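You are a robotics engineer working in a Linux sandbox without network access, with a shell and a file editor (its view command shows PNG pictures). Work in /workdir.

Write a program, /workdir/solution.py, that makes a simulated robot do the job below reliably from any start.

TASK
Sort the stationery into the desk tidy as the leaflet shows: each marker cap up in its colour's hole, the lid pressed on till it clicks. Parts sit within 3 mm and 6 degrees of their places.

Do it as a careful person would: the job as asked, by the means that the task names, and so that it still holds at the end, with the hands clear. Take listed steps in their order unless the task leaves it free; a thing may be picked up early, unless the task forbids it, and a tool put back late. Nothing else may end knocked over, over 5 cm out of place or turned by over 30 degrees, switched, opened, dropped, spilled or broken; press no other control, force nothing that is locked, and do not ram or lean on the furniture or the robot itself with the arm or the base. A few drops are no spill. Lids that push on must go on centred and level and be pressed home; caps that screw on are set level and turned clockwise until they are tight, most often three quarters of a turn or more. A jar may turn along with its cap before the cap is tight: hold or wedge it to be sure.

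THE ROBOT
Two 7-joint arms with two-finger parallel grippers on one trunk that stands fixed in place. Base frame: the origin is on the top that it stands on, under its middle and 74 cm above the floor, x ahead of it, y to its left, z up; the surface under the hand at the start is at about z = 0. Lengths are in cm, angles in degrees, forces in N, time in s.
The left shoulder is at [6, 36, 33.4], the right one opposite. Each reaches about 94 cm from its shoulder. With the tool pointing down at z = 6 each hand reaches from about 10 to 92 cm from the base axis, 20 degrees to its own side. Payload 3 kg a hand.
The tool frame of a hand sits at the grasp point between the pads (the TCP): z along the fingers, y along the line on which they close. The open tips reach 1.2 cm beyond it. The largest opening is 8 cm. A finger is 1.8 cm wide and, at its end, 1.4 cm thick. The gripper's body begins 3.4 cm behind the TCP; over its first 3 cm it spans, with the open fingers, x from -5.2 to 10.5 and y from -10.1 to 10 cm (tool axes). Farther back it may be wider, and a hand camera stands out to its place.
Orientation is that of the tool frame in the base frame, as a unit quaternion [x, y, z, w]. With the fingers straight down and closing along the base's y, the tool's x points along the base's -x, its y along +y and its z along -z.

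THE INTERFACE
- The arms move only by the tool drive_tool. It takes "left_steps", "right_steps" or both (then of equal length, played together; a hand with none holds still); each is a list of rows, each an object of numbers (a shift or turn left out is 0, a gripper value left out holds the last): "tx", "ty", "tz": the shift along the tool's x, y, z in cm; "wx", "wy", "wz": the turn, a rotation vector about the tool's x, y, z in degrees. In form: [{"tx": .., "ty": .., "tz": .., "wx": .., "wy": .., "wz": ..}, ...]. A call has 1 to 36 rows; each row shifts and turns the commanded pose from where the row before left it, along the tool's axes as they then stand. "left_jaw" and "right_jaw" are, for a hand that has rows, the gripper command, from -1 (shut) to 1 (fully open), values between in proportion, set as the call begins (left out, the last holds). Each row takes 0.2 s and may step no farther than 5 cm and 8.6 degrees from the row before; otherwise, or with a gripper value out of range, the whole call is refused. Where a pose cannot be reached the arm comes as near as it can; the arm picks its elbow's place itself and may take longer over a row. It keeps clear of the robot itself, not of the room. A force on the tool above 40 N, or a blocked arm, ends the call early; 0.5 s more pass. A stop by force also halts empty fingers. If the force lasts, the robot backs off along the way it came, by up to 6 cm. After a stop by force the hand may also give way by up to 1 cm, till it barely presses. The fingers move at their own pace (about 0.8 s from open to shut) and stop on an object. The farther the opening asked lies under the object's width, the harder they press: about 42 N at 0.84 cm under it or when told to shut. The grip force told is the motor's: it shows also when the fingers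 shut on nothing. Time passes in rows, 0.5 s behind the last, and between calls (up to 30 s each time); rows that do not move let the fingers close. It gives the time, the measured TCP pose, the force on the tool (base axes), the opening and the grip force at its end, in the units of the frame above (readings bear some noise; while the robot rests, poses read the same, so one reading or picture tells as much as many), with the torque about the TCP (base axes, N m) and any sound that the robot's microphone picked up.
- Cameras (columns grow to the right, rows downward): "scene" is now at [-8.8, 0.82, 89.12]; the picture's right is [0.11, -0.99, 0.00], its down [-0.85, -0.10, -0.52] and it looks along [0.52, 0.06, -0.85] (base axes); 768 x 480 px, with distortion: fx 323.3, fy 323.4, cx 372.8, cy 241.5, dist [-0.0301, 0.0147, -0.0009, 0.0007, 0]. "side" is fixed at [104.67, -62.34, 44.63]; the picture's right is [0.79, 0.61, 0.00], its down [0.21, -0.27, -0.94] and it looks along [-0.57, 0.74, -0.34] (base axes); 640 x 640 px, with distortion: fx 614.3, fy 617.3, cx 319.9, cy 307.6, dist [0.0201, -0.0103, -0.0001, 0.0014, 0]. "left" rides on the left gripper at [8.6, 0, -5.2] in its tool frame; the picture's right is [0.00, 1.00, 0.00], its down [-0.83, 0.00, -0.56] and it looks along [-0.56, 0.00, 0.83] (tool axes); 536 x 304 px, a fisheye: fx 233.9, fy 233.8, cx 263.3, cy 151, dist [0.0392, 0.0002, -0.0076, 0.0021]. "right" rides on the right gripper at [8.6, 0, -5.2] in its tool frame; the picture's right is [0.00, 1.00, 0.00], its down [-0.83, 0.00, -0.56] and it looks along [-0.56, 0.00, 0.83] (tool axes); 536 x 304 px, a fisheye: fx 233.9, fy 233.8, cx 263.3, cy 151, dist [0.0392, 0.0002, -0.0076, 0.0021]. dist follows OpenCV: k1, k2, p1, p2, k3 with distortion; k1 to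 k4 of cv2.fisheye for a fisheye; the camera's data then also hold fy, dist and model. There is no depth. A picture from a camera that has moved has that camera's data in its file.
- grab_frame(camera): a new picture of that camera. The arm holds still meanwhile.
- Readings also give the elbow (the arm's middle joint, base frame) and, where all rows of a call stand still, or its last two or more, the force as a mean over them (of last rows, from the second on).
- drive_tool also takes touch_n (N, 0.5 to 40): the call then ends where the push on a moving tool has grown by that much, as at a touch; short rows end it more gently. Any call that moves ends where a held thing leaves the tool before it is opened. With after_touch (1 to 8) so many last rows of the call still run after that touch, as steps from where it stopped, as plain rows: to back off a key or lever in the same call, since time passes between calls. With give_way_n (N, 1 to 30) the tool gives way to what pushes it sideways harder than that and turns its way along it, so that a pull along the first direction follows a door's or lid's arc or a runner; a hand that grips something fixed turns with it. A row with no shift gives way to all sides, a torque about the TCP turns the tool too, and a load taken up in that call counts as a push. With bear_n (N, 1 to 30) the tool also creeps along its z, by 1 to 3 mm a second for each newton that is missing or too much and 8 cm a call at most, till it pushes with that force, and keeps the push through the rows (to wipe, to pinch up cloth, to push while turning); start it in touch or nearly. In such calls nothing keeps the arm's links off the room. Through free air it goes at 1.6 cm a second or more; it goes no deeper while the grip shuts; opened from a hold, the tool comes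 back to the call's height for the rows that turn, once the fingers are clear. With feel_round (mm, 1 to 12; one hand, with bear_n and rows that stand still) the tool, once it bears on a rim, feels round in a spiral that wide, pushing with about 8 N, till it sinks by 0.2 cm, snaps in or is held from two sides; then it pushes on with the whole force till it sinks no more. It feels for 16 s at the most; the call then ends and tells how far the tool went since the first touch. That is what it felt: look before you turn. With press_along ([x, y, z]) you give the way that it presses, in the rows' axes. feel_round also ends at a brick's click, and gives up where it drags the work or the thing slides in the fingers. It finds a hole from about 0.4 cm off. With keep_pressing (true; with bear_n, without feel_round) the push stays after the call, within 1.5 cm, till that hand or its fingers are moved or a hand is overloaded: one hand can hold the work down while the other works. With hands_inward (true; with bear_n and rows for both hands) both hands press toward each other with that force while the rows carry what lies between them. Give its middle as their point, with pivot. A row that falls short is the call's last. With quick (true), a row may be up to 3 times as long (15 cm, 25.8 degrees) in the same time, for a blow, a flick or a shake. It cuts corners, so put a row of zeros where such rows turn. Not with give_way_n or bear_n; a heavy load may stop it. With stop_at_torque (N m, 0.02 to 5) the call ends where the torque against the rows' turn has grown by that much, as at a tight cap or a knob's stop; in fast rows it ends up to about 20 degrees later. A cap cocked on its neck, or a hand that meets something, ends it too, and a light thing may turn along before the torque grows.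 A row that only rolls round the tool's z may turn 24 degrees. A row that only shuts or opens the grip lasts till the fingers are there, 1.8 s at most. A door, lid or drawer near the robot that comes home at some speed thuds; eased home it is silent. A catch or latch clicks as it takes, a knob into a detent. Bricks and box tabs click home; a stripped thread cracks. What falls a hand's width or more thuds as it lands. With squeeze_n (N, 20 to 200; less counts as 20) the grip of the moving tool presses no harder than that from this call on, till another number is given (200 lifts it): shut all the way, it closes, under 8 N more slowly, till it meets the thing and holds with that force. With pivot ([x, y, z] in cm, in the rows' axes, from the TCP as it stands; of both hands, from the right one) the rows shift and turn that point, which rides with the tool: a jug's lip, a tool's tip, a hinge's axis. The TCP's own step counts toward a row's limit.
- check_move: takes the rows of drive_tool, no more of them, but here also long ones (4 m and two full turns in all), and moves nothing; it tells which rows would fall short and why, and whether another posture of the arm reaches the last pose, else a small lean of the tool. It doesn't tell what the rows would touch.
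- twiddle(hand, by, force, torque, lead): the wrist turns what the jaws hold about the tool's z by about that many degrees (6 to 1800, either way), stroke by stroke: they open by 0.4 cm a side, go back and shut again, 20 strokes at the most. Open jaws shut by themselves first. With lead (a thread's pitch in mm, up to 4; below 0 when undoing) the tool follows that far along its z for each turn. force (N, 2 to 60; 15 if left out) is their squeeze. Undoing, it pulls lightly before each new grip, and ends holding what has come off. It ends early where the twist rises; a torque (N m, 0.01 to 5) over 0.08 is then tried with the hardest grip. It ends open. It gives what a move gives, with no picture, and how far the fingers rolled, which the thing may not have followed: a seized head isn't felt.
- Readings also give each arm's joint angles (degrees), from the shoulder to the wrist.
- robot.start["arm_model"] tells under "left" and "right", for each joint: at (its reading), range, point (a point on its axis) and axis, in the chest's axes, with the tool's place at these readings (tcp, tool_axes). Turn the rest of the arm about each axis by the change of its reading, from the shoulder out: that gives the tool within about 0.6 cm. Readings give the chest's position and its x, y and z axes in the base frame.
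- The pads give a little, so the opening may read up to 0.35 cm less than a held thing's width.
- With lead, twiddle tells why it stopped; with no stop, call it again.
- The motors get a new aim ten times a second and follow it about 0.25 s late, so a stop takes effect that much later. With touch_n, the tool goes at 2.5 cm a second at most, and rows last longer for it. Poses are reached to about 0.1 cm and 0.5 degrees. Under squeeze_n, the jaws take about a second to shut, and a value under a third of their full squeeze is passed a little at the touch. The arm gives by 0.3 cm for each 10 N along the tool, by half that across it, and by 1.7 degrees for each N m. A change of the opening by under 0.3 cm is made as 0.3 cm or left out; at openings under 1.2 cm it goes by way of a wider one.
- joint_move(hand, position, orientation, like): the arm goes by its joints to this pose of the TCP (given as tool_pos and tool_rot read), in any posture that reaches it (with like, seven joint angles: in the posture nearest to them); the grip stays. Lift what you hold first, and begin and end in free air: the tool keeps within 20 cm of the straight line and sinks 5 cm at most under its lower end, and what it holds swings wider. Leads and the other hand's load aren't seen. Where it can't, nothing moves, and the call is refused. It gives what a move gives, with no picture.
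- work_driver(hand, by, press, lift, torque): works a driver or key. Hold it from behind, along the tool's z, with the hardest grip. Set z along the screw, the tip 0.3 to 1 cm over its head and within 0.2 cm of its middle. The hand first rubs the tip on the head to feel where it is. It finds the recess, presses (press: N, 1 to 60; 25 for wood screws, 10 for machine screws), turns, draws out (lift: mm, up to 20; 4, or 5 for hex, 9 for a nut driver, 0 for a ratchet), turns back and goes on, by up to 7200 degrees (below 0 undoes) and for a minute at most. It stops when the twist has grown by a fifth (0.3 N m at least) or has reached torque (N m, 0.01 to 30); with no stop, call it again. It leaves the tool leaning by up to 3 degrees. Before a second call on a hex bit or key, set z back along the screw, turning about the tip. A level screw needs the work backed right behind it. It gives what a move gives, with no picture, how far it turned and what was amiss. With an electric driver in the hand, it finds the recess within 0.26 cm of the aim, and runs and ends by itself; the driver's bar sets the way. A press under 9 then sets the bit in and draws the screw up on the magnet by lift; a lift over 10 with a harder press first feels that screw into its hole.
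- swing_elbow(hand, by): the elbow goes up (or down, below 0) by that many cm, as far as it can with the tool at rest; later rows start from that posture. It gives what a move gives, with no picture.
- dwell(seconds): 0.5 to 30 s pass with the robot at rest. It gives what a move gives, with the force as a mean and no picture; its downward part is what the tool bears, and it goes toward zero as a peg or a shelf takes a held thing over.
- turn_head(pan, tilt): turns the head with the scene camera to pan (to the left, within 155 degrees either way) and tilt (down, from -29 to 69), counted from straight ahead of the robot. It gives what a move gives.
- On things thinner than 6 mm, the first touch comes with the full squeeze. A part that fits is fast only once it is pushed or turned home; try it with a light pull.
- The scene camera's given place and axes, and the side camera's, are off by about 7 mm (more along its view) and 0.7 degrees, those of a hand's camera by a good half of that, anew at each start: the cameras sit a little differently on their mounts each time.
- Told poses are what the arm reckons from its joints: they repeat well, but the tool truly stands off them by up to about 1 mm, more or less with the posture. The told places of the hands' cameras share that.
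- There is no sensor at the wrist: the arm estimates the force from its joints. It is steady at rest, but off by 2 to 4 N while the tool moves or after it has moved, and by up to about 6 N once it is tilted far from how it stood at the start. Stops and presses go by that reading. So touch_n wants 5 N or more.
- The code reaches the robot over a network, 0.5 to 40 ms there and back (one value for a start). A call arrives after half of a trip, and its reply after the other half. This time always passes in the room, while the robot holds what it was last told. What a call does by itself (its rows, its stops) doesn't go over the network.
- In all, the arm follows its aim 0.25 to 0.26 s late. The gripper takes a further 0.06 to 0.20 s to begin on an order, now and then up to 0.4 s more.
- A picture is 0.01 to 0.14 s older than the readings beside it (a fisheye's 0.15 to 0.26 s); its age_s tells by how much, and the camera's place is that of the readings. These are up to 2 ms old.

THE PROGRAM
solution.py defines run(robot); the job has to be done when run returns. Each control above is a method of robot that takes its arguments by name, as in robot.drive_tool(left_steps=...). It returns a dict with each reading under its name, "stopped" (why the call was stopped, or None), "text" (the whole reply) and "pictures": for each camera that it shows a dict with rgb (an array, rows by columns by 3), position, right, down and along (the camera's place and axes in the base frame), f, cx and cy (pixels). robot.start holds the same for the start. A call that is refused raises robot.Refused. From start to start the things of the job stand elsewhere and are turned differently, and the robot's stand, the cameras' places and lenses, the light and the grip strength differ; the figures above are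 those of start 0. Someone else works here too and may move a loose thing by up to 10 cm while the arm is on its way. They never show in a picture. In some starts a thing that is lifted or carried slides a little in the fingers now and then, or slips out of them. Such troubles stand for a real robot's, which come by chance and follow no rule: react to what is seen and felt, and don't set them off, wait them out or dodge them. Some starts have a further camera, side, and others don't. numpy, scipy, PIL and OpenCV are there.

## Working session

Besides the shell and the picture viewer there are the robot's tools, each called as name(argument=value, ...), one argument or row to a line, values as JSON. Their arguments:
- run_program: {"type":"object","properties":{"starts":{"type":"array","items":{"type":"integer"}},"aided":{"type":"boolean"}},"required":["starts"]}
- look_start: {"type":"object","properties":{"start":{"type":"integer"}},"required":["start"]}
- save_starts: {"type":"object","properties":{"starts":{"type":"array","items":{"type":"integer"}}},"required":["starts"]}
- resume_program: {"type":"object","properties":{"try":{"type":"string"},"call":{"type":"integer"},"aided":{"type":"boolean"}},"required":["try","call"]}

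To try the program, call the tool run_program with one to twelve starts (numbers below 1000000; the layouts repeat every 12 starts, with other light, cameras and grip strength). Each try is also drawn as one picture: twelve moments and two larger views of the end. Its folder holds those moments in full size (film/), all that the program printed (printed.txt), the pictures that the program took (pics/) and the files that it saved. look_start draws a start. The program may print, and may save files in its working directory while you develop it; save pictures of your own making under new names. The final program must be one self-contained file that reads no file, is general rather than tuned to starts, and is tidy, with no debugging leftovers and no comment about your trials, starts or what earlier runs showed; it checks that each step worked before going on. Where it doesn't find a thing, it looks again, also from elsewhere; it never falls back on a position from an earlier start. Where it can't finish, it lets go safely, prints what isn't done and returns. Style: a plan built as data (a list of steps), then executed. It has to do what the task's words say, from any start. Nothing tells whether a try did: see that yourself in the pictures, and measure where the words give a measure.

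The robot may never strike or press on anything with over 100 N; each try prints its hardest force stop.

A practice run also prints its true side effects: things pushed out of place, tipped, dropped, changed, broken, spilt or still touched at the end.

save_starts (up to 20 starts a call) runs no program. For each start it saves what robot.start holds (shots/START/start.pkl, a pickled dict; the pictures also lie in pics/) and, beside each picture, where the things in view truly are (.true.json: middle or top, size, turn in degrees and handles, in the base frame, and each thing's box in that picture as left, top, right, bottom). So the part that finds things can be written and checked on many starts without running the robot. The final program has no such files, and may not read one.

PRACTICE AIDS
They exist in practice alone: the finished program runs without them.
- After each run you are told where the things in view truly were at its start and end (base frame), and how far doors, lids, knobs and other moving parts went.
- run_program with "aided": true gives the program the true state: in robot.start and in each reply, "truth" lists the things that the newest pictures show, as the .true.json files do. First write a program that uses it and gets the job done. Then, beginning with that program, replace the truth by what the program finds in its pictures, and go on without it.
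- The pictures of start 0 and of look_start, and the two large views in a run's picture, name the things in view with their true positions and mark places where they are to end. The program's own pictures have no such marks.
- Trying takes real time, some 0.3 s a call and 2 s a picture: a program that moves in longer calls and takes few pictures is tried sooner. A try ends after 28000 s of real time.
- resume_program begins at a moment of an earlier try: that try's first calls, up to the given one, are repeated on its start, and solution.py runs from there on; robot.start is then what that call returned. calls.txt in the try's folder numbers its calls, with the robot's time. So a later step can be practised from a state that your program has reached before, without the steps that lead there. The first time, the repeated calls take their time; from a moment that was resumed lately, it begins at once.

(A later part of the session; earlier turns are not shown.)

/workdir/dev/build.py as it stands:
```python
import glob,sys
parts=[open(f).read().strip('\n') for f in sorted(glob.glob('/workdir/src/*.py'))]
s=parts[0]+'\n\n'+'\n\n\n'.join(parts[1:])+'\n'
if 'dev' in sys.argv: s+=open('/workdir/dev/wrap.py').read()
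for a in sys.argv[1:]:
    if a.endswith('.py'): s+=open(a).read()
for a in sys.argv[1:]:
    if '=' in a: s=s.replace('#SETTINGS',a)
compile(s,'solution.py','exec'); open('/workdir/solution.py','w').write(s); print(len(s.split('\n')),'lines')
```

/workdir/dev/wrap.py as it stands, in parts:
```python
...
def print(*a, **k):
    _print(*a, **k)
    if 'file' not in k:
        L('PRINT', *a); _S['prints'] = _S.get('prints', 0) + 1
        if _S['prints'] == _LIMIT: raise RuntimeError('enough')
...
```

```bash
cd /workdir && for d in runs/03[246]_start*; do grep -h "seated.*clip\| slid \|choose.*clip" $d/log.txt | sed -E 's/^ *[0-9]+ +[0-9.]+ +//' | awk -v d=$d '{print substr(d,6), $0}' | cut -c1-170; done | grep -A4 "seated.*False" | head -130
```

```text
032_start221 seated pink clip False 3 [0.19 1.6 ] [-0.13 -0.13 -0.    0.   -0.    1.6 ] [  0.84   0.99 157.  ] TRUE d[ 0.01 -0.05 -0.01] dy1.4 tilt5
032_start221 choose pink clip left 5 [0.   0.9  1.75] 0.0 tilt 0 [ 25.  23.   7. 140. -10.  16. -48.]
032_start221 slid [46.58 10.18  2.3 ] y89.8 l0.3
032_start221 seated pink clip True 3 [0.09 1.93] [ 0.07 -0.06  0.    0.02  0.   -1.92] [  0.84   0.99 157.  ] TRUE d[0.04 0.1  0.01] dy-1.9 tilt5
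032_start221 choose green clip left 1 [ 0.  -2.5  1.5] 4.05 tilt 8 [ -5.  48.  -1.  92.   5.  47. -20.]
--
032_start223 seated pink clip False 3 [0.26 0.9 ] [-0.23  0.13 -0.    0.01  0.01  0.9 ] [  0.92   0.99 157.  ] TRUE d[-0.07  0.03 -0.03] dy0.5 tilt5
032_start223 choose pink clip right 5 [0.   0.9  1.75] 0.0 tilt 0 [ 43.  45.  10.  99. -12.  38. -18.]
032_start223 slid [45.36 16.74  2.28] y-102.4 l0.4
032_start223 seated pink clip True 3 [0.1  0.45] [-0.1   0.02 -0.    0.01  0.    0.45] [  0.94   0.99 157.  ] TRUE d[-0.05  0.02 -0.02] dy0.9 tilt5
032_start223 choose green clip left 1 [ 0.  -2.5  1.5] 4.05 tilt 0 [ -6.  38.  -0. 114.   1.  28. -71.]
--
032_start224 seated pink clip False 3 [0.19 0.45] [ 0.06 -0.19 -0.    0.   -0.01 -0.45] [  0.77   0.99 157.  ] TRUE d[ 0.01 -0.03 -0.01] dy-0.8 tilt5
032_start224 choose pink clip left 5 [0.   0.9  1.75] 0.0 tilt 0 [ 25.  23.   7. 140. -10.  16. -51.]
032_start224 slid [46.73 10.11  2.29] y89.6 l0.3
032_start224 seated pink clip True 3 [0.08 0.49] [ 0.02 -0.08  0.    0.   -0.01 -0.49] [  0.78   0.99 157.  ] TRUE d[0.09 0.03 0.  ] dy-0.8 tilt5
032_start224 choose green clip left 1 [ 0.  -2.5  1.5] 4.05 tilt 0 [ -2.  38.   0. 115.  -1.  27. -69.]
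--
032_start229 seated pink clip False 3 [0.18 0.85] [ 0.18  0.02 -0.   -0.    0.01 -0.85] [  0.81   0.99 157.  ] TRUE d[0.07 0.08 0.  ] dy-1.1 tilt5
032_start229 choose pink clip left 5 [0.   0.9  1.75] 0.0 tilt 0 [ 25.  23.   7. 141. -10.  16. -51.]
032_start229 slid [46.69 10.    2.3 ] y89.7 l0.3
032_start229 seated pink clip True 3 [0.09 0.68] [ 0.05 -0.07 -0.   -0.    0.01 -0.67] [  0.81   0.99 157.  ] TRUE d[0.08 0.12 0.01] dy-1.1 tilt5
032_start229 choose green clip left 1 [ 0.  -2.5  1.5] 4.05 tilt 0 [ -2.  38.   0. 115.  -1.  27. -68.]
--
032_start230 seated pink clip False 3 [0.2  0.03] [ 0.18  0.09 -0.   -0.01 -0.   -0.02] [  0.88   0.99 157.  ] TRUE d[0.01 0.05 0.01] dy-0.2 tilt5
032_start230 choose pink clip left 5 [0.   0.9  1.75] 0.0 tilt 0 [ 20.  21.   6. 146.  -9.  14. -56.]
032_start230 slid [46.6  14.97  2.31] y89.8 l0.1
032_start230 seated pink clip True 3 [0.04 0.64] [ 0.   -0.04 -0.   -0.01 -0.01 -0.63] [  0.84   0.99 147.  ] TRUE d[-0.05  0.05  0.01] dy-0.9 tilt5
032_start230 choose green clip left 1 [ 0.  -2.5  1.5] 4.05 tilt 0 [ -6.  38.  -0. 114.   0.  28. -74.]
--
034_start244 seated pink clip False 3 [0.21 1.32] [ 0.17 -0.12 -0.   -0.01  0.   -1.31] [  0.82   0.99 157.  ] TRUE d[ 0.03  0.08 -0.03] dy-1.4 tilt5
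034_start244 choose pink clip left 5 [0.   0.9  1.75] 0.0 tilt 0 [ 25.  23.   6. 141. -10.  16. -51.]
034_start244 slid [46.62 10.11  2.28] y89.9 l0.4
034_start244 seated pink clip True 3 [0.04 0.41] [-0.03 -0.03 -0.   -0.01  0.02 -0.41] [  0.77   0.99 157.  ] TRUE d[ 0.05  0.08 -0.02] dy-1.5 tilt5
034_start244 choose green clip left 1 [ 0.  -2.5  1.5] 4.05 tilt 0 [ -2.  38.   0. 115.  -1.  27. -68.]
034_start244 seated green clip False 3 [0.21 0.04] [ 0.2  -0.07 -0.   -0.03  0.   -0.02] [  0.85   0.98 147.  ] TRUE d[-0.01  0.13 -0.01] dy-0.8 tilt5
034_start244 choose green clip left 5 [0.   0.9  1.75] 0.0 tilt 0 [ 12.  18.   4. 152.  -7.  10. -68.]
034_start244 slid [46.62 23.94  2.29] y90.3 l0.4
034_start244 seated green clip True 3 [0.01 0.32] [ 0.01 -0.   -0.    0.02 -0.02  0.32] [  0.86   0.98 147.  ] TRUE d[-0.01  0.12 -0.01] dy-0.4 tilt5
034_start245 slid [46.61 16.81  2.3 ] y90.4 l0.2
--
034_start245 seated green clip False 3 [0.29 0.93] [ 0.1  -0.27 -0.   -0.01 -0.   -0.93] [  0.75   0.99 157.  ] TRUE d[ 0.06 -0.06  0.02] dy-0.6 tilt5
034_start245 choose green clip left 5 [0.   0.9  1.75] 0.0 tilt 0 [ 12.  18.   4. 151.  -7.  11. -69.]
034_start245 slid [46.59 23.73  2.32] y90.3 l0.2
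034_start245 seated green clip True 3 [0.1  0.51] [-0.05 -0.08  0.    0.01  0.01 -0.5 ] [  0.8    0.99 157.  ] TRUE d[ 0.05 -0.07  0.03] dy-0.1 tilt5
034_start246 slid [46.57 16.93  3.99] y90.2 l0.0
--
034_start253 seated pink clip False 3 [0.17 1.  ] [ 0.16 -0.06 -0.   -0.01  0.02 -1.  ] [  0.79   0.99 157.  ] TRUE d[0.19 0.04 0.04] dy-0.8 tilt5
034_start253 choose pink clip left 5 [0.   0.9  1.75] 0.0 tilt 0 [ 24.  23.   7. 140.  -9.  17. -51.]
034_start253 slid [46.83 10.08  2.34] y90.2 l0.0
034_start253 seated pink clip True 3 [0.   0.71] [-0.   -0.   -0.    0.01 -0.   -0.71] [  0.78   0.99 147.  ] TRUE d[0.13 0.05 0.04] dy-1.6 tilt5
034_start253 choose green clip left 1 [ 0.  -2.5  1.5] 4.05 tilt 0 [ -2.  38.   0. 115.  -1.  27. -68.]
--
036_start256 seated green clip False 3 [0.25 0.64] [-0.01  0.25 -0.    0.01 -0.02 -0.63] [  0.88   0.98 157.  ] TRUE d[ 0.07 -0.07 -0.01] dy-0.3 tilt5
036_start256 choose green clip left 5 [0.   0.9  1.75] 0.0 tilt 0 [ 12.  18.   4. 152.  -7.  10. -67.]
036_start256 slid [46.72 23.65  2.29] y90.3 l0.4
036_start256 seated green clip True 3 [0.07 0.4 ] [ 0.03  0.07  0.    0.02  0.02 -0.39] [  0.86   0.99 157.  ] TRUE d[ 0.11 -0.11 -0.  ] dy-0.2 tilt5
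036_start259 choose pink clip right 3 [0.  0.  1.2] 7.0 tilt 0 [ 20.  43.   3. 105.  -4.  32.  46.]
--
036_start262 seated green clip False 3 [0.29 7.93] [-0.25 -0.14 -0.   -0.    0.    7.89] [  0.76   0.98 157.  ] TRUE d[-0.11  0.11  0.07] dy-1.0 tilt5
036_start262 choose green clip left 5 [0.   0.9  1.75] 0.0 tilt 0 [ 13.  18.   3. 151.  -7.  11. -59.]
036_start262 slid [46.65 23.76  2.37] y90.1 l0.3
036_start262 seated green clip False 3 [0.21 7.3 ] [-0.17 -0.11  0.    0.02 -0.    7.27] [  0.76   0.99 157.  ] TRUE d[-0.08  0.13  0.07] dy-0.6 tilt5
036_start262 seated green clip False 3 [0.27 8.43] [-0.24 -0.12  0.    0.01 -0.02  8.39] [  0.77   0.98 157.  ] TRUE d[-0.06  0.09  0.06] dy0.5 tilt5
036_start262 choose green clip left 5 [0.   0.9  1.75] 0.0 tilt 0 [ 13.  18.   3. 151.  -7.  11. -59.]
036_start262 slid [46.62 23.83  2.36] y90.1 l0.3
036_start262 seated green clip False 3 [0.06 6.86] [-0.06 -0.01 -0.    0.02  0.    6.83] [  0.75   0.98 157.  ] TRUE d[-0.06  0.06  0.06] dy-0.1 tilt5
036_start262 choose green clip left 5 [0.   0.9  1.75] 0.0 tilt 0 [ 12.  18.   4. 151.  -7.  11. -61.]
036_start262 slid [46.63 23.82  2.36] y90.0 l0.3
036_start262 seated green clip False 3 [0.03 5.84] [-0.01 -0.03 -0.   -0.   -0.01  5.81] [  0.72   0.99 157.  ] TRUE d[-0.02  0.11  0.06] dy-1.1 tilt5
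036_start262 choose green clip left 5 [0.   0.9  1.75] 0.0 tilt 0 [ 12.  18.   4. 151.  -7.  11. -62.]
036_start262 slid [46.64 23.82  2.36] y90.1 l0.2
036_start262 seated green clip False 3 [0.11 6.47] [-0.11 -0.01 -0.    0.02  0.    6.44] [  0.78   0.99 157.  ] TRUE d[-0.05 -0.02  0.06] dy0.5 tilt5
036_start263 slid [41.84 14.3   2.37] y-83.7 l90.1
036_start263 slid [41.86 16.79  2.34] y-57.6 l90.6
036_start263 slid [42.23 14.15  2.35] y-119.5 l89.4
036_start263 slid [42.22 16.64  2.37] y-42.2 l91.6
```

```bash
cd /workdir && python3 dev/build.py && awk 'length>130' solution.py | wc -l && python3 -m pyflakes solution.py 2>&1 | head; grep -n "truth\|open(\|pickle\|debug" solution.py; cp solution.py /tmp/solution_A.py
```

```text
1892 lines
0
python3.13: No module named pyflakes
```

run_program(
  starts=[300,301,302,303,304,305,306,307,308,309,310,311],
  aided=false,
)

```text
start 300: the program ran to its end; ended at 1508 s after 854 calls; force stops 0; side effects: none; picture: runs/037_start300/film.png
truly, at the start (base frame, cm): bamboo base middle [41.5, 11.8, 1.8], turned 90.0 degrees; mesh pot middle [32.1, -22.6, 5.4], turned 176.0 degrees; marker grid middle [49.5, -13.7, 3.1], turned 170.0 degrees; red flipchart marker middle [57.8, -6.9, 1.7], turned 96.0 degrees; black flipchart marker middle [57.7, -0.6, 1.7], turned -94.0 degrees; green flipchart marker middle [57.6, 5.1, 1.7], turned 83.0 degrees; blue flipchart marker middle [57.6, 10.9, 1.7], turned 94.0 degrees; frosted case middle [41.0, 36.8, 3.2], turned -178.0 degrees; divider middle [43.0, -26.7, 3.4], turned 90.0 degrees; memo block middle [58.5, 18.8, 1.8], turned 81.0 degrees; divider middle [43.0, -22.7, 3.4], turned 90.0 degrees; memo block middle [59.5, 28.3, 1.8],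 turned 104.0 degrees; big pink clip middle [60.0, -16.2, 1.4], turned 160.0 degrees; big green clip middle [59.5, 39.9, 1.4], turned 25.0 degrees; frosted lid middle [41.0, 50.0, 2.3], turned -180.0 degrees; slotted block middle [43.0, -24.7, 1.7], turned 90.0 degrees
truly, at the end (base frame, cm): bamboo base middle [41.4, 11.7, 1.8], turned 90.0 degrees; mesh pot middle [41.3, -0.1, 6.4], turned -1.0 degrees; marker grid middle [41.3, 0.0, 10.9], turned 89.0 degrees; red flipchart marker middle [43.1, -1.8, 9.1], turned 44.0 degrees; black flipchart marker middle [39.5, -1.8, 9.1], turned -1.0 degrees; green flipchart marker middle [43.0, 1.7, 9.1], turned 112.0 degrees; blue flipchart marker middle [39.6, 1.7, 9.1], turned 179.0 degrees; frosted case middle [41.4, 17.0, 4.2], turned 90.0 degrees; divider middle [41.4, 20.7, 4.3], turned -91.0 degrees; memo block middle [41.3, 16.9, 4.9], turned 90.0 degrees; divider middle [41.3, 13.2, 4.3], turned -91.0 degrees; memo block middle [41.4, 17.0, 3.2], turned 90.0 degrees; big pink clip middle [41.2, 10.2, 2.8], turned 90.0 degrees; big green clip middle [41.5, 23.9, 2.8], turned 89.0 degrees; frosted lid middle [41.4, 17.0, 7.1], turned -90.0 degrees; slotted block middle [43.0, -24.7, 1.7], turned 90.0 degrees
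lid: the fingers didn't get hold of the lid
Everything is in its place.

start 301: the program ran to its end; ended at 1428 s after 815 calls; force stops 0; side effects: none; picture: runs/037_start301/film.png
truly, at the start (base frame, cm): bamboo base middle [46.5, 11.8, 1.8], turned 90.0 degrees; mesh pot middle [41.5, -11.7, 5.4], turned 86.0 degrees; marker grid middle [54.5, -13.7, 3.1], turned 170.0 degrees; red flipchart marker middle [62.8, -6.9, 1.7], turned 96.0 degrees; black flipchart marker middle [62.7, -0.7, 1.7], turned -94.0 degrees; green flipchart marker middle [62.6, 5.1, 1.7], turned 83.0 degrees; blue flipchart marker middle [62.6, 10.8, 1.7], turned 94.0 degrees; frosted case middle [46.0, 36.8, 3.2], turned -178.0 degrees; divider middle [48.0, -26.7, 3.4], turned 90.0 degrees; memo block middle [63.5, 18.8, 1.8], turned 81.0 degrees; divider middle [48.0, -22.7, 3.4], turned 90.0 degrees; memo block middle [63.6, 29.3, 1.8], turned 145.0 degrees; big pink clip middle [65.0, -16.2, 1.4], turned 160.0 degrees; big green clip middle [64.5, 39.8, 1.4], turned 25.0 degrees; frosted lid middle [46.0, 50.0, 2.3], turned 180.0 degrees; slotted block middle [48.0, -24.7, 1.7], turned 90.0 degrees
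truly, at the end (base frame, cm): bamboo base middle [46.7, 11.7, 1.8], turned 90.0 degrees; mesh pot middle [46.7, 0.0, 6.4], turned 90.0 degrees; marker grid middle [46.7, 0.0, 10.9], turned 90.0 degrees; red flipchart marker middle [48.4, -1.7, 9.1], turned 44.0 degrees; black flipchart marker middle [44.9, -1.8, 9.1], turned -1.0 degrees; green flipchart marker middle [48.4, 1.7, 9.1], turned 113.0 degrees; blue flipchart marker middle [45.0, 1.7, 9.1], turned 180.0 degrees; frosted case middle [46.7, 16.9, 4.2], turned 90.0 degrees; divider middle [46.7, 13.1, 4.3], turned -90.0 degrees; memo block middle [46.9, 17.0, 3.2], turned 90.0 degrees; divider middle [46.7, 20.6, 4.3], turned -90.0 degrees; memo block middle [46.8, 16.9, 4.9], turned -90.0 degrees; big pink clip middle [46.7, 9.8, 2.8], turned 90.0 degrees; big green clip middle [46.5, 23.8, 2.8], turned 89.0 degrees; frosted lid middle [46.7, 16.9, 7.1], turned 90.0 degrees; slotted block middle [48.0, -24.7, 1.7], turned 90.0 degrees
second memo block: not in its place
Everything is in its place.

start 302: the program ran to its end; ended at 1460 s after 854 calls; force stops 0; side effects: none; picture: runs/037_start302/film.png
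truly, at the start (base frame, cm): bamboo base middle [46.5, 16.8, 1.8], turned 90.0 degrees; mesh pot middle [42.5, -8.2, 5.4], turned 98.0 degrees; marker grid middle [54.5, -8.7, 3.1], turned 170.0 degrees; red flipchart marker middle [62.8, -1.9, 1.7], turned 96.0 degrees; black flipchart marker middle [62.7, 4.3, 1.7], turned -94.0 degrees; green flipchart marker middle [62.6, 10.1, 1.7], turned 83.0 degrees; blue flipchart marker middle [62.6, 15.8, 1.7], turned 94.0 degrees; frosted case middle [46.0, 41.8, 3.2], turned -178.0 degrees; divider middle [48.0, -21.7, 3.4], turned 90.0 degrees; memo block middle [60.8, 21.7, 1.8], turned 96.0 degrees; divider middle [48.0, -17.7, 3.4], turned 90.0 degrees; memo block middle [67.3, 34.1, 1.8], turned -134.0 degrees; big pink clip middle [65.0, -11.2, 1.4], turned 160.0 degrees; big green clip middle [64.5, 44.8, 1.4], turned 25.0 degrees; frosted lid middle [46.0, 55.0, 2.3], turned 180.0 degrees; slotted block middle [48.0, -19.7, 1.7], turned 90.0 degrees
truly, at the end (base frame, cm): bamboo base middle [46.7, 16.6, 1.8], turned 90.0 degrees; mesh pot middle [46.7, 4.8, 6.4], turned 90.0 degrees; marker grid middle [46.7, 4.9, 10.9], turned 90.0 degrees; red flipchart marker middle [48.4, 3.1, 9.1], turned 44.0 degrees; black flipchart marker middle [44.9, 3.1, 9.1], turned -1.0 degrees; green flipchart marker middle [48.4, 6.5, 9.1], turned 112.0 degrees; blue flipchart marker middle [45.0, 6.6, 9.1], turned 180.0 degrees; frosted case middle [46.7, 21.7, 4.2], turned 90.0 degrees; divider middle [46.7, 17.9, 4.3], turned -90.0 degrees; memo block middle [46.7, 21.7, 3.2], turned -90.0 degrees; divider middle [46.7, 25.4, 4.3], turned -90.0 degrees; memo block middle [46.8, 21.7, 4.9], turned -90.0 degrees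; big pink clip middle [46.6, 14.7, 2.8], turned 90.0 degrees; big green clip middle [46.6, 28.5, 2.8], turned 90.0 degrees; frosted lid middle [46.7, 21.7, 7.1], turned 90.0 degrees; slotted block middle [48.0, -19.6, 1.7], turned 90.0 degrees
pink clip: not in its place
Everything is in its place.

start 303: the program ran to its end; ended at 1378 s after 808 calls; force stops 0; side effects: none; picture: runs/037_start303/film.png
truly, at the start (base frame, cm): bamboo base middle [46.5, 11.8, 1.8], turned 90.0 degrees; mesh pot middle [34.9, -19.2, 5.4], turned 107.0 degrees; marker grid middle [54.5, -13.7, 3.1], turned 170.0 degrees; red flipchart marker middle [62.8, -6.9, 1.7], turned 96.0 degrees; black flipchart marker middle [62.7, -0.7, 1.7], turned -94.0 degrees; green flipchart marker middle [62.6, 5.1, 1.7], turned 83.0 degrees; blue flipchart marker middle [62.6, 10.8, 1.7], turned 94.0 degrees; frosted case middle [46.0, 36.8, 3.2], turned -178.0 degrees; divider middle [48.0, -26.7, 3.4], turned 90.0 degrees; memo block middle [63.5, 18.8, 1.8], turned 81.0 degrees; divider middle [48.0, -22.7, 3.4], turned 90.0 degrees; memo block middle [64.5, 28.3, 1.8], turned 104.0 degrees; big pink clip middle [65.0, -16.2, 1.4], turned 160.0 degrees; big green clip middle [64.5, 39.8, 1.4], turned 25.0 degrees; frosted lid middle [46.0, 50.0, 2.3], turned 180.0 degrees; slotted block middle [48.0, -24.7, 1.7], turned 90.0 degrees
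truly, at the end (base frame, cm): bamboo base middle [46.7, 11.9, 1.8], turned 90.0 degrees; mesh pot middle [46.8, 0.0, 6.4], turned 90.0 degrees; marker grid middle [46.7, 0.0, 10.9], turned 90.0 degrees; red flipchart marker middle [48.5, -1.8, 9.1], turned 45.0 degrees; black flipchart marker middle [44.9, -1.6, 9.1], turned 0.0 degrees; green flipchart marker middle [48.4, 1.7, 9.1], turned 112.0 degrees; blue flipchart marker middle [44.9, 1.7, 9.1], turned 178.0 degrees; frosted case middle [46.8, 17.1, 4.2], turned 90.0 degrees; divider middle [46.8, 13.3, 4.3], turned -90.0 degrees; memo block middle [46.8, 17.0, 4.9], turned 90.0 degrees; divider middle [46.7, 20.8, 4.3], turned -90.0 degrees; memo block middle [46.8, 17.0, 3.2], turned 90.0 degrees; big pink clip middle [46.7, 10.2, 2.8], turned 89.0 degrees; big green clip middle [46.8, 23.9, 2.8], turned 90.0 degrees; frosted lid middle [46.8, 17.1, 7.1], turned 90.0 degrees; slotted block middle [48.0, -24.7, 1.7], turned 90.0 degrees
Everything is in its place.

start 304: the program ran to its end; ended at 1396 s after 812 calls; force stops 0; side effects: none; picture: runs/037_start304/film.png
truly, at the start (base frame, cm): bamboo base middle [46.5, 11.8, 1.8], turned 90.0 degrees; mesh pot middle [40.3, -14.1, 5.4], turned -163.0 degrees; marker grid middle [54.5, -13.7, 3.1], turned 170.0 degrees; red flipchart marker middle [62.8, -6.9, 1.7], turned 96.0 degrees; black flipchart marker middle [62.7, -0.7, 1.7], turned -94.0 degrees; green flipchart marker middle [62.6, 5.1, 1.7], turned 83.0 degrees; blue flipchart marker middle [62.6, 10.8, 1.7], turned 94.0 degrees; frosted case middle [46.0, 36.8, 3.2], turned -178.0 degrees; divider middle [48.0, -26.7, 3.4], turned 90.0 degrees; memo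 block middle [67.2, 19.2, 1.8], turned -91.0 degrees; divider middle [48.0, -22.7, 3.4], turned 90.0 degrees; memo block middle [64.5, 28.3, 1.8], turned 104.0 degrees; big pink clip middle [65.0, -16.2, 1.4], turned 160.0 degrees; big green clip middle [64.5, 39.8, 1.4], turned 25.0 degrees; frosted lid middle [46.0, 50.0, 2.3], turned 180.0 degrees; stationery board middle [52.5, 12.8, 0.5], turned 90.0 degrees
truly, at the end (base frame, cm): bamboo base middle [46.6, 11.9, 1.8], turned 90.0 degrees; mesh pot middle [46.7, 0.2, 6.4], turned -180.0 degrees; marker grid middle [46.6, 0.2, 10.9], turned 90.0 degrees; red flipchart marker middle [48.4, -1.6, 9.1], turned 44.0 degrees; black flipchart marker middle [44.9, -1.5, 9.1], turned -1.0 degrees; green flipchart marker middle [48.4, 1.9, 9.1], turned 113.0 degrees; blue flipchart marker middle [44.9, 1.9, 9.1], turned 179.0 degrees; frosted case middle [46.7, 17.1, 4.2], turned 90.0 degrees; divider middle [46.7, 13.4, 4.3], turned -89.0 degrees; memo block middle [46.7, 17.2, 4.9], turned -90.0 degrees; divider middle [46.6, 20.9, 4.3], turned -90.0 degrees; memo block middle [46.7, 17.1, 3.2], turned 90.0 degrees; big pink clip middle [46.6, 10.2, 2.8], turned 91.0 degrees; big green clip middle [46.7, 24.1, 2.8], turned 90.0 degrees; frosted lid middle [46.7, 17.1, 7.1], turned 90.0 degrees; slotted block middle [48.0, -24.8, 1.7], turned 90.0 degrees
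Everything is in its place.

start 305: the program ran to its end; ended at 1410 s after 816 calls; force stops 0; side effects: none; picture: runs/037_start305/film.png
truly, at the start (base frame, cm): bamboo base middle [46.5, 11.8, 1.8], turned 90.0 degrees; mesh pot middle [42.5, -13.2, 5.4], turned 98.0 degrees; marker grid middle [54.5, -13.7, 3.1], turned 170.0 degrees; red flipchart marker middle [62.8, -6.9, 1.7], turned 96.0 degrees; black flipchart marker middle [62.7, -0.6, 1.7], turned -94.0 degrees; green flipchart marker middle [62.6, 5.1, 1.7], turned 83.0 degrees; blue flipchart marker middle [62.6, 10.9, 1.7], turned 94.0 degrees; frosted case middle [46.0, 36.8, 3.2], turned -178.0 degrees; divider middle [48.0, -26.7, 3.4], turned 90.0 degrees; memo block middle [64.5, 24.1, 1.8], turned -74.0 degrees; divider middle [48.0, -22.7, 3.4], turned 90.0 degrees; memo block middle [65.2, 32.1, 1.8], turned 101.0 degrees; big pink clip middle [65.0, -16.2, 1.4], turned 160.0 degrees; big green clip middle [68.7, 42.3, 1.2], turned 75.0 degrees; frosted lid middle [46.0, 50.0, 2.3], turned -180.0 degrees; slotted block middle [48.0, -24.7, 1.7], turned 90.0 degrees
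truly, at the end (base frame, cm): bamboo base middle [46.7, 11.9, 1.8], turned 90.0 degrees; mesh pot middle [46.7, 0.1, 6.4], turned 90.0 degrees; marker grid middle [46.7, 0.1, 10.9], turned 90.0 degrees; red flipchart marker middle [48.6, -1.7, 9.1], turned 45.0 degrees; black flipchart marker middle [44.9, -1.6, 9.1], turned 0.0 degrees; green flipchart marker middle [48.5, 1.9, 9.1], turned 113.0 degrees; blue flipchart marker middle [45.0, 1.8, 9.1], turned 180.0 degrees; frosted case middle [46.8, 17.1, 4.2], turned 90.0 degrees; divider middle [46.8, 13.3, 4.3], turned -90.0 degrees; memo block middle [46.8, 17.0, 3.2], turned -90.0 degrees; divider middle [46.8, 20.8, 4.3], turned -90.0 degrees; memo block middle [46.6, 16.9, 4.9], turned 90.0 degrees; big pink clip middle [46.8, 10.1, 2.8], turned 90.0 degrees; big green clip middle [46.9, 23.9, 2.8], turned 90.0 degrees; frosted lid middle [46.8, 17.1, 7.1], turned 90.0 degrees; slotted block middle [48.0, -24.7, 1.7], turned 90.0 degrees
green clip: not in its place
Everything is in its place.

start 306: the program ran to its end; ended at 1481 s after 842 calls; force stops 0; side effects: none; picture: runs/037_start306/film.png
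truly, at the start (base frame, cm): bamboo base middle [46.5, 11.8, 1.8], turned 90.0 degrees; mesh pot middle [42.5, -13.2, 5.4], turned 98.0 degrees; marker grid middle [54.5, -13.7, 3.1], turned 170.0 degrees; red flipchart marker middle [62.8, -6.9, 1.7], turned 96.0 degrees; black flipchart marker middle [62.7, -0.7, 1.7], turned -94.0 degrees; green flipchart marker middle [62.6, 5.1, 1.7], turned 83.0 degrees; blue flipchart marker middle [62.6, 10.8, 1.7], turned 94.0 degrees; frosted case middle [46.0, 36.8, 3.2], turned -178.0 degrees; divider middle [48.0, -26.7, 3.4], turned 90.0 degrees; memo block middle [65.7, 20.4, 1.8], turned 87.0 degrees; divider middle [48.0, -22.7, 3.4], turned 90.0 degrees; memo block middle [64.5, 28.3, 1.8], turned 104.0 degrees; big pink clip middle [65.0, -16.2, 1.4], turned 160.0 degrees; big green clip middle [64.5, 39.8, 1.4], turned 25.0 degrees; frosted lid middle [46.0, 50.0, 2.3], turned 180.0 degrees; slotted block middle [48.0, -24.7, 1.7], turned 90.0 degrees
truly, at the end (base frame, cm): bamboo base middle [46.6, 11.9, 1.8], turned 90.0 degrees; mesh pot middle [46.6, 0.1, 6.4], turned 90.0 degrees; marker grid middle [46.7, 0.2, 10.9], turned 90.0 degrees; red flipchart marker middle [48.5, -1.6, 9.1], turned 43.0 degrees; black flipchart marker middle [44.8, -1.5, 9.1], turned 0.0 degrees; green flipchart marker middle [48.4, 1.9, 9.1], turned 111.0 degrees; blue flipchart marker middle [45.0, 1.8, 9.1], turned -180.0 degrees; frosted case middle [46.7, 17.0, 4.2], turned 90.0 degrees; divider middle [46.7, 13.3, 4.3], turned -90.0 degrees; memo block middle [46.8, 17.0, 3.2], turned 90.0 degrees; divider middle [46.6, 20.8, 4.3], turned -90.0 degrees; memo block middle [46.8, 17.0, 4.9], turned 91.0 degrees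; big pink clip middle [46.7, 10.2, 2.8], turned 90.0 degrees; big green clip middle [46.7, 23.9, 2.8], turned 90.0 degrees; frosted lid middle [46.7, 17.0, 7.1], turned 90.0 degrees; slotted block middle [48.0, -24.8, 1.7], turned 90.0 degrees
pink clip: not in its place
Everything is in its place.

start 307: the program ran to its end; ended at 1413 s after 796 calls; force stops 0; side effects: none; picture: runs/037_start307/film.png
truly, at the start (base frame, cm): bamboo base middle [45.0, 15.3, 1.8], turned -103.0 degrees; mesh pot middle [42.5, -8.2, 5.4], turned 98.0 degrees; marker grid middle [54.5, -8.7, 3.1], turned 170.0 degrees; red flipchart marker middle [62.8, -1.9, 1.7], turned 96.0 degrees; black flipchart marker middle [62.7, 4.3, 1.7], turned -94.0 degrees; green flipchart marker middle [62.6, 10.1, 1.7], turned 83.0 degrees; blue flipchart marker middle [62.6, 15.8, 1.7], turned 94.0 degrees; frosted case middle [46.0, 41.8, 3.2], turned -178.0 degrees; divider middle [48.0, -21.7, 3.4], turned 90.0 degrees; memo block middle [67.7, 23.6, 1.8], turned -3.0 degrees; divider middle [48.0, -17.7, 3.4], turned 90.0 degrees; memo block middle [69.2, 34.1, 1.8], turned -172.0 degrees; big pink clip middle [65.0, -11.2, 1.4], turned 160.0 degrees; big green clip middle [64.5, 44.8, 1.4], turned 25.0 degrees; frosted lid middle [46.0, 55.0, 2.3], turned 180.0 degrees; slotted block middle [48.0, -19.7, 1.7], turned 90.0 degrees
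truly, at the end (base frame, cm): bamboo base middle [45.1, 15.3, 1.8], turned -103.0 degrees; mesh pot middle [47.7, 26.8, 6.4], turned 77.0 degrees; marker grid middle [47.7, 26.8, 10.9], turned -103.0 degrees; red flipchart marker middle [46.4, 28.8, 9.1], turned 167.0 degrees; black flipchart marker middle [49.9, 28.1, 9.1], turned 122.0 degrees; green flipchart marker middle [45.6, 25.5, 9.1], turned -13.0 degrees; blue flipchart marker middle [49.0, 24.7, 9.1], turned 55.0 degrees; frosted case middle [43.9, 10.3, 4.2], turned 77.0 degrees; divider middle [44.8, 14.0, 4.3], turned -103.0 degrees; memo block middle [43.9, 10.3, 4.9], turned 77.0 degrees; divider middle [43.1, 6.7, 4.3], turned -103.0 degrees; memo block middle [43.9, 10.3, 3.2], turned -102.0 degrees; big pink clip middle [45.6, 16.9, 2.8], turned -102.0 degrees; big green clip middle [42.4, 3.6, 2.8], turned -102.0 degrees; frosted lid middle [43.9, 10.3, 7.1], turned 77.0 degrees; slotted block middle [48.0, -19.7, 1.7], turned 90.0 degrees
Everything is in its place.

start 308: the program ran to its end; ended at 1392 s after 807 calls; force stops 0; side effects: none; picture: runs/037_start308/film.png
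truly, at the start (base frame, cm): bamboo base middle [46.5, 11.8, 1.8], turned 90.0 degrees; mesh pot middle [42.5, -13.2, 5.4], turned 98.0 degrees; marker grid middle [54.5, -13.7, 3.1], turned 170.0 degrees; red flipchart marker middle [62.8, -6.9, 1.7], turned 96.0 degrees; black flipchart marker middle [62.7, -0.7, 1.7], turned -94.0 degrees; green flipchart marker middle [62.6, 5.1, 1.7], turned 83.0 degrees; blue flipchart marker middle [62.6, 10.8, 1.7], turned 94.0 degrees; frosted case middle [46.0, 36.8, 3.2], turned -178.0 degrees; divider middle [48.0, -26.7, 3.4], turned 90.0 degrees; memo block middle [68.1, 19.0, 1.8], turned -7.0 degrees; divider middle [48.0, -22.7, 3.4], turned 90.0 degrees; memo block middle [59.8, 24.0, 1.8], turned -163.0 degrees; big pink clip middle [65.0, -16.2, 1.4], turned 160.0 degrees; big green clip middle [64.5, 39.8, 1.4], turned 25.0 degrees; frosted lid middle [36.0, 50.5, 2.3], turned 179.0 degrees; slotted block middle [48.0, -24.7, 1.7], turned 90.0 degrees
truly, at the end (base frame, cm): bamboo base middle [46.7, 11.7, 1.8], turned 90.0 degrees; mesh pot middle [46.7, 0.0, 6.4], turned 90.0 degrees; marker grid middle [46.6, 0.0, 10.9], turned 90.0 degrees; red flipchart marker middle [48.3, -1.7, 9.1], turned 44.0 degrees; black flipchart marker middle [44.8, -1.7, 9.1], turned 0.0 degrees; green flipchart marker middle [48.4, 1.7, 9.1], turned 113.0 degrees; blue flipchart marker middle [44.9, 1.7, 9.1], turned -180.0 degrees; frosted case middle [46.6, 16.9, 4.2], turned 90.0 degrees; divider middle [46.7, 13.1, 4.3], turned -90.0 degrees; memo block middle [46.7, 16.9, 4.9], turned 90.0 degrees; divider middle [46.6, 20.6, 4.3], turned -90.0 degrees; memo block middle [46.6, 16.8, 3.2], turned -90.0 degrees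; big pink clip middle [46.6, 10.1, 2.8], turned 90.0 degrees; big green clip middle [46.6, 23.8, 2.8], turned 90.0 degrees; frosted lid middle [46.6, 16.9, 7.1], turned 90.0 degrees; slotted block middle [48.0, -24.7, 1.7], turned 90.0 degrees
Everything is in its place.

start 309: the program ran to its end; ended at 1412 s after 820 calls; force stops 0; side effects: none; picture: runs/037_start309/film.png
truly, at the start (base frame, cm): bamboo base middle [46.5, 11.8, 1.8], turned 90.0 degrees; mesh pot middle [37.1, -14.5, 5.4], turned 21.0 degrees; marker grid middle [54.5, -13.7, 3.1], turned 170.0 degrees; red flipchart marker middle [62.8, -6.9, 1.7], turned 96.0 degrees; black flipchart marker middle [62.7, -0.7, 1.7], turned -94.0 degrees; green flipchart marker middle [62.6, 5.1, 1.7], turned 83.0 degrees; blue flipchart marker middle [62.6, 10.8, 1.7], turned 94.0 degrees; frosted case middle [46.0, 36.8, 3.2], turned -178.0 degrees; divider middle [48.0, -26.7, 3.4], turned 90.0 degrees; memo block middle [56.8, 26.4, 1.8], turned -177.0 degrees; divider middle [48.0, -22.7, 3.4], turned 90.0 degrees; memo block middle [69.5, 27.6, 1.8], turned 166.0 degrees; big pink clip middle [65.0, -16.2, 1.4], turned 160.0 degrees; big green clip middle [64.5, 39.8, 1.4], turned 25.0 degrees; frosted lid middle [46.0, 50.0, 2.3], turned 180.0 degrees; stationery board middle [52.5, 12.8, 0.5], turned 90.0 degrees
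truly, at the end (base frame, cm): bamboo base middle [46.7, 11.9, 1.8], turned 90.0 degrees; mesh pot middle [46.6, 0.1, 6.4], turned 0.0 degrees; marker grid middle [46.6, 0.2, 10.9], turned 90.0 degrees; red flipchart marker middle [48.4, -1.7, 9.1], turned 44.0 degrees; black flipchart marker middle [44.9, -1.5, 9.1], turned 0.0 degrees; green flipchart marker middle [48.3, 1.9, 9.1], turned 111.0 degrees; blue flipchart marker middle [44.8, 1.8, 9.1], turned 178.0 degrees; frosted case middle [46.8, 17.1, 4.2], turned 90.0 degrees; divider middle [46.8, 13.4, 4.3], turned -90.0 degrees; memo block middle [46.7, 17.1, 3.2], turned -90.0 degrees; divider middle [46.8, 20.9, 4.3], turned -90.0 degrees; memo block middle [46.7, 17.1, 4.9], turned -90.0 degrees; big pink clip middle [46.8, 10.2, 2.8], turned 90.0 degrees; big green clip middle [46.9, 24.0, 2.8], turned 91.0 degrees; frosted lid middle [46.8, 17.1, 7.1], turned 90.0 degrees; slotted block middle [48.0, -24.8, 1.7], turned 91.0 degrees
first memo block: not in its place
Everything is in its place.

start 310: the program ran to its end; ended at 1485 s after 880 calls; force stops 0; side effects: none; picture: runs/037_start310/film.png
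truly, at the start (base frame, cm): bamboo base middle [46.5, 11.8, 1.8], turned 90.0 degrees; mesh pot middle [33.4, -16.0, 5.3], turned 157.0 degrees; marker grid middle [54.5, -13.7, 3.1], turned 170.0 degrees; red flipchart marker middle [62.8, -6.9, 1.7], turned 96.0 degrees; black flipchart marker middle [62.7, -0.7, 1.7], turned -94.0 degrees; green flipchart marker middle [62.6, 5.1, 1.7], turned 83.0 degrees; blue flipchart marker middle [62.6, 10.8, 1.7], turned 94.0 degrees; frosted case middle [46.0, 36.8, 3.2], turned -178.0 degrees; divider middle [48.0, -26.7, 3.4], turned 90.0 degrees; memo block middle [63.5, 18.8, 1.8], turned 81.0 degrees; divider middle [48.0, -22.7, 3.4], turned 90.0 degrees; memo block middle [66.5, 28.1, 1.8], turned 76.0 degrees; big pink clip middle [65.0, -16.2, 1.4], turned 160.0 degrees; big green clip middle [64.5, 39.8, 1.4], turned 25.0 degrees; frosted lid middle [46.0, 50.0, 2.3], turned -180.0 degrees; slotted block middle [48.0, -24.7, 1.7], turned 90.0 degrees
truly, at the end (base frame, cm): bamboo base middle [46.4, 12.1, 1.8], turned 89.0 degrees; mesh pot middle [46.1, 0.4, 6.4], turned 89.0 degrees; marker grid middle [46.0, 0.4, 10.9], turned 89.0 degrees; red flipchart marker middle [47.9, -1.3, 9.1], turned 43.0 degrees; black flipchart marker middle [44.2, -1.5, 9.1], turned -1.0 degrees; green flipchart marker middle [47.8, 2.2, 9.1], turned 112.0 degrees; blue flipchart marker middle [44.2, 2.2, 9.1], turned 179.0 degrees; frosted case middle [46.5, 17.3, 4.2], turned 89.0 degrees; divider middle [46.3, 13.6, 4.3], turned -91.0 degrees; memo block middle [46.5, 17.3, 3.2], turned 88.0 degrees; divider middle [46.5, 21.1, 4.3], turned -91.0 degrees; memo block middle [46.4, 17.2, 4.9], turned 88.0 degrees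; big pink clip middle [46.3, 10.4, 2.8], turned 88.0 degrees; big green clip middle [46.7, 24.1, 2.8], turned 89.0 degrees; frosted lid middle [46.5, 17.3, 7.1], turned 89.0 degrees; slotted block middle [48.0, -24.6, 1.7], turned 89.0 degrees
Everything is in its place.

start 311: the program ran to its end; ended at 1435 s after 824 calls; force stops 0; side effects: none; picture: runs/037_start311/film.png
truly, at the start (base frame, cm): bamboo base middle [41.5, 11.8, 1.8], turned 90.0 degrees; mesh pot middle [35.1, -12.1, 5.4], turned -59.0 degrees; marker grid middle [49.5, -13.7, 3.1], turned 170.0 degrees; red flipchart marker middle [57.8, -6.9, 1.7], turned 96.0 degrees; black flipchart marker middle [57.7, -0.7, 1.7], turned -94.0 degrees; green flipchart marker middle [57.6, 5.1, 1.7], turned 83.0 degrees; blue flipchart marker middle [57.6, 10.8, 1.7], turned 94.0 degrees; frosted case middle [41.0, 36.8, 3.2], turned -178.0 degrees; divider middle [43.0, -26.7, 3.4], turned 90.0 degrees; memo block middle [58.5, 18.8, 1.8], turned 81.0 degrees; divider middle [43.0, -22.7, 3.4], turned 90.0 degrees; memo block middle [63.4, 29.2, 1.8], turned -107.0 degrees; big pink clip middle [60.0, -16.2, 1.4], turned 160.0 degrees; big green clip middle [59.5, 39.8, 1.4], turned 25.0 degrees; frosted lid middle [41.0, 50.0, 2.3], turned 180.0 degrees; stationery board middle [47.5, 12.8, 0.5], turned 90.0 degrees
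truly, at the end (base frame, cm): bamboo base middle [41.6, 11.8, 1.8], turned 90.0 degrees; mesh pot middle [41.7, 0.1, 6.4], turned -90.0 degrees; marker grid middle [41.6, 0.1, 10.9], turned 90.0 degrees; red flipchart marker middle [43.4, -1.8, 9.1], turned 46.0 degrees; black flipchart marker middle [39.9, -1.6, 9.1], turned 0.0 degrees; green flipchart marker middle [43.4, 1.9, 9.1], turned 113.0 degrees; blue flipchart marker middle [40.0, 1.8, 9.1], turned -179.0 degrees; frosted case middle [41.6, 16.9, 4.2], turned 90.0 degrees; divider middle [41.5, 13.2, 4.3], turned -90.0 degrees; memo block middle [41.5, 16.9, 3.2], turned 90.0 degrees; divider middle [41.6, 20.7, 4.3], turned -90.0 degrees; memo block middle [41.5, 16.9, 4.9], turned -90.0 degrees; big pink clip middle [41.6, 10.0, 2.8], turned 91.0 degrees; big green clip middle [41.6, 23.9, 2.8], turned 90.0 degrees; frosted lid middle [41.6, 16.9, 7.1], turned 90.0 degrees; slotted block middle [43.0, -24.7, 1.7], turned 91.0 degrees
pink clip: not in its place
Everything is in its place.
```

```bash
cd /workdir && ls runs/037_start300 | head; head -5 runs/037_start300/calls.txt | cut -c1-300; for d in runs/037_start*; do echo $d $(grep -c . $d/calls.txt) $(grep -ci "snap\|click" $d/calls.txt) $(grep -ci "thud" $d/calls.txt); done; ls runs/037_start300/pics | tail -22
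```

```text
calls.txt
film
film.png
pics
printed.txt
solution.py
1 1.0 s drive_tool
2 3.3 s drive_tool
3 4.4 s drive_tool
4 5.1 s drive_tool
5 7.0 s drive_tool
runs/037_start300 854 0 0
runs/037_start301 815 0 0
runs/037_start302 854 0 0
runs/037_start303 808 0 0
runs/037_start304 812 0 0
runs/037_start305 816 0 0
runs/037_start306 842 0 0
runs/037_start307 796 0 0
runs/037_start308 807 0 0
runs/037_start309 820 0 0
runs/037_start310 880 0 0
runs/037_start311 824 0 0
839_left.json
839_left.png
845_left.json
845_left.png
850_left.json
850_left.png
865_left.json
865_left.png
871_left.json
871_left.png
886_left.json
886_left.png
890_left.json
890_left.png
894_left.json
894_left.png
901_right.json
901_right.png
905_right.json
905_right.png
910_right.json
910_right.png
```

View /workdir/runs/037_start305/film.png

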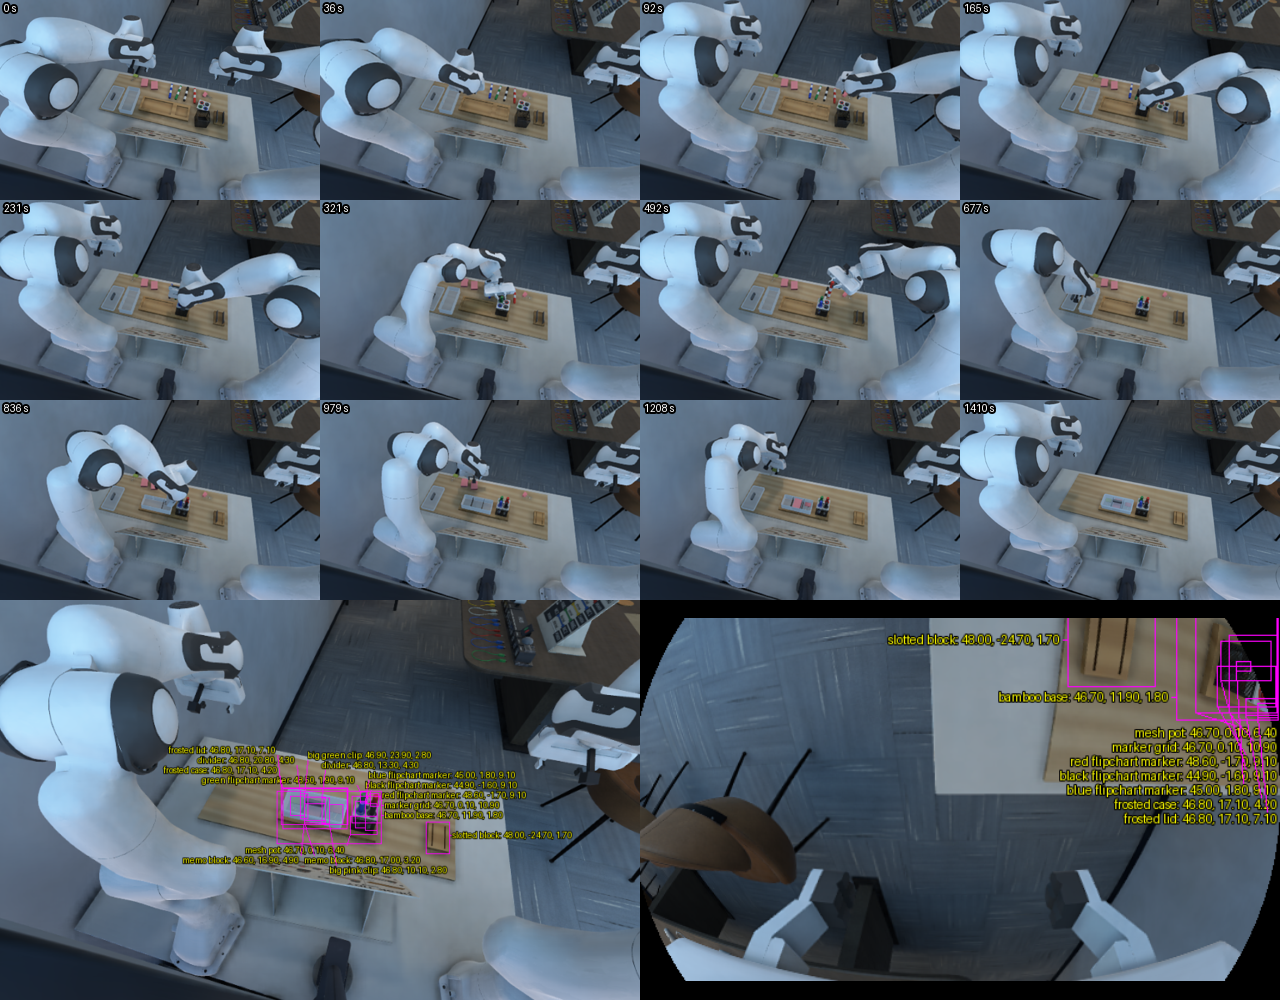

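```bash
cd /workdir && python3 - <<'EOF'
import glob,cv2,numpy as np
ims=[]
for d in sorted(glob.glob('runs/037_start*')):
    p=sorted(glob.glob(d+'/pics/*.png'),key=lambda f:int(f.split('/')[-1].split('_')[0]))
    row=[cv2.imread(p[k])[20:230,128:408] for k in (-6,-2)]
    im=np.hstack(row); cv2.putText(im,d[-3:],(4,18),0,.6,(0,255,255),2); ims.append(im)
cv2.imwrite('/tmp/m.jpg',np.vstack([np.hstack(ims[i:i+3]) for i in range(0,12,3)]),[1,90])
p=sorted(glob.glob('runs/037_start300/pics/*.png'),key=lambda f:int(f.split('/')[-1].split('_')[0]))
print([f.split('/')[-1] for f in p[-16:]])
ims=[cv2.imread(f) for f in p[-15:-6]]
for im,f in zip(ims,p[-15:-6]): cv2.putText(im,f.split('/')[-1],(60,18),0,.6,(0,255,255),2)
cv2.imwrite('/tmp/n.jpg',np.vstack([np.hstack(ims[i:i+3]) for i in range(0,9,3)]),[1,85])
EOF
```

```text
['803_left.png', '807_left.png', '811_left.png', '816_left.png', '835_left.png', '839_left.png', '845_left.png', '850_left.png', '865_left.png', '871_left.png', '886_left.png', '890_left.png', '894_left.png', '901_right.png', '905_right.png', '910_right.png']
```

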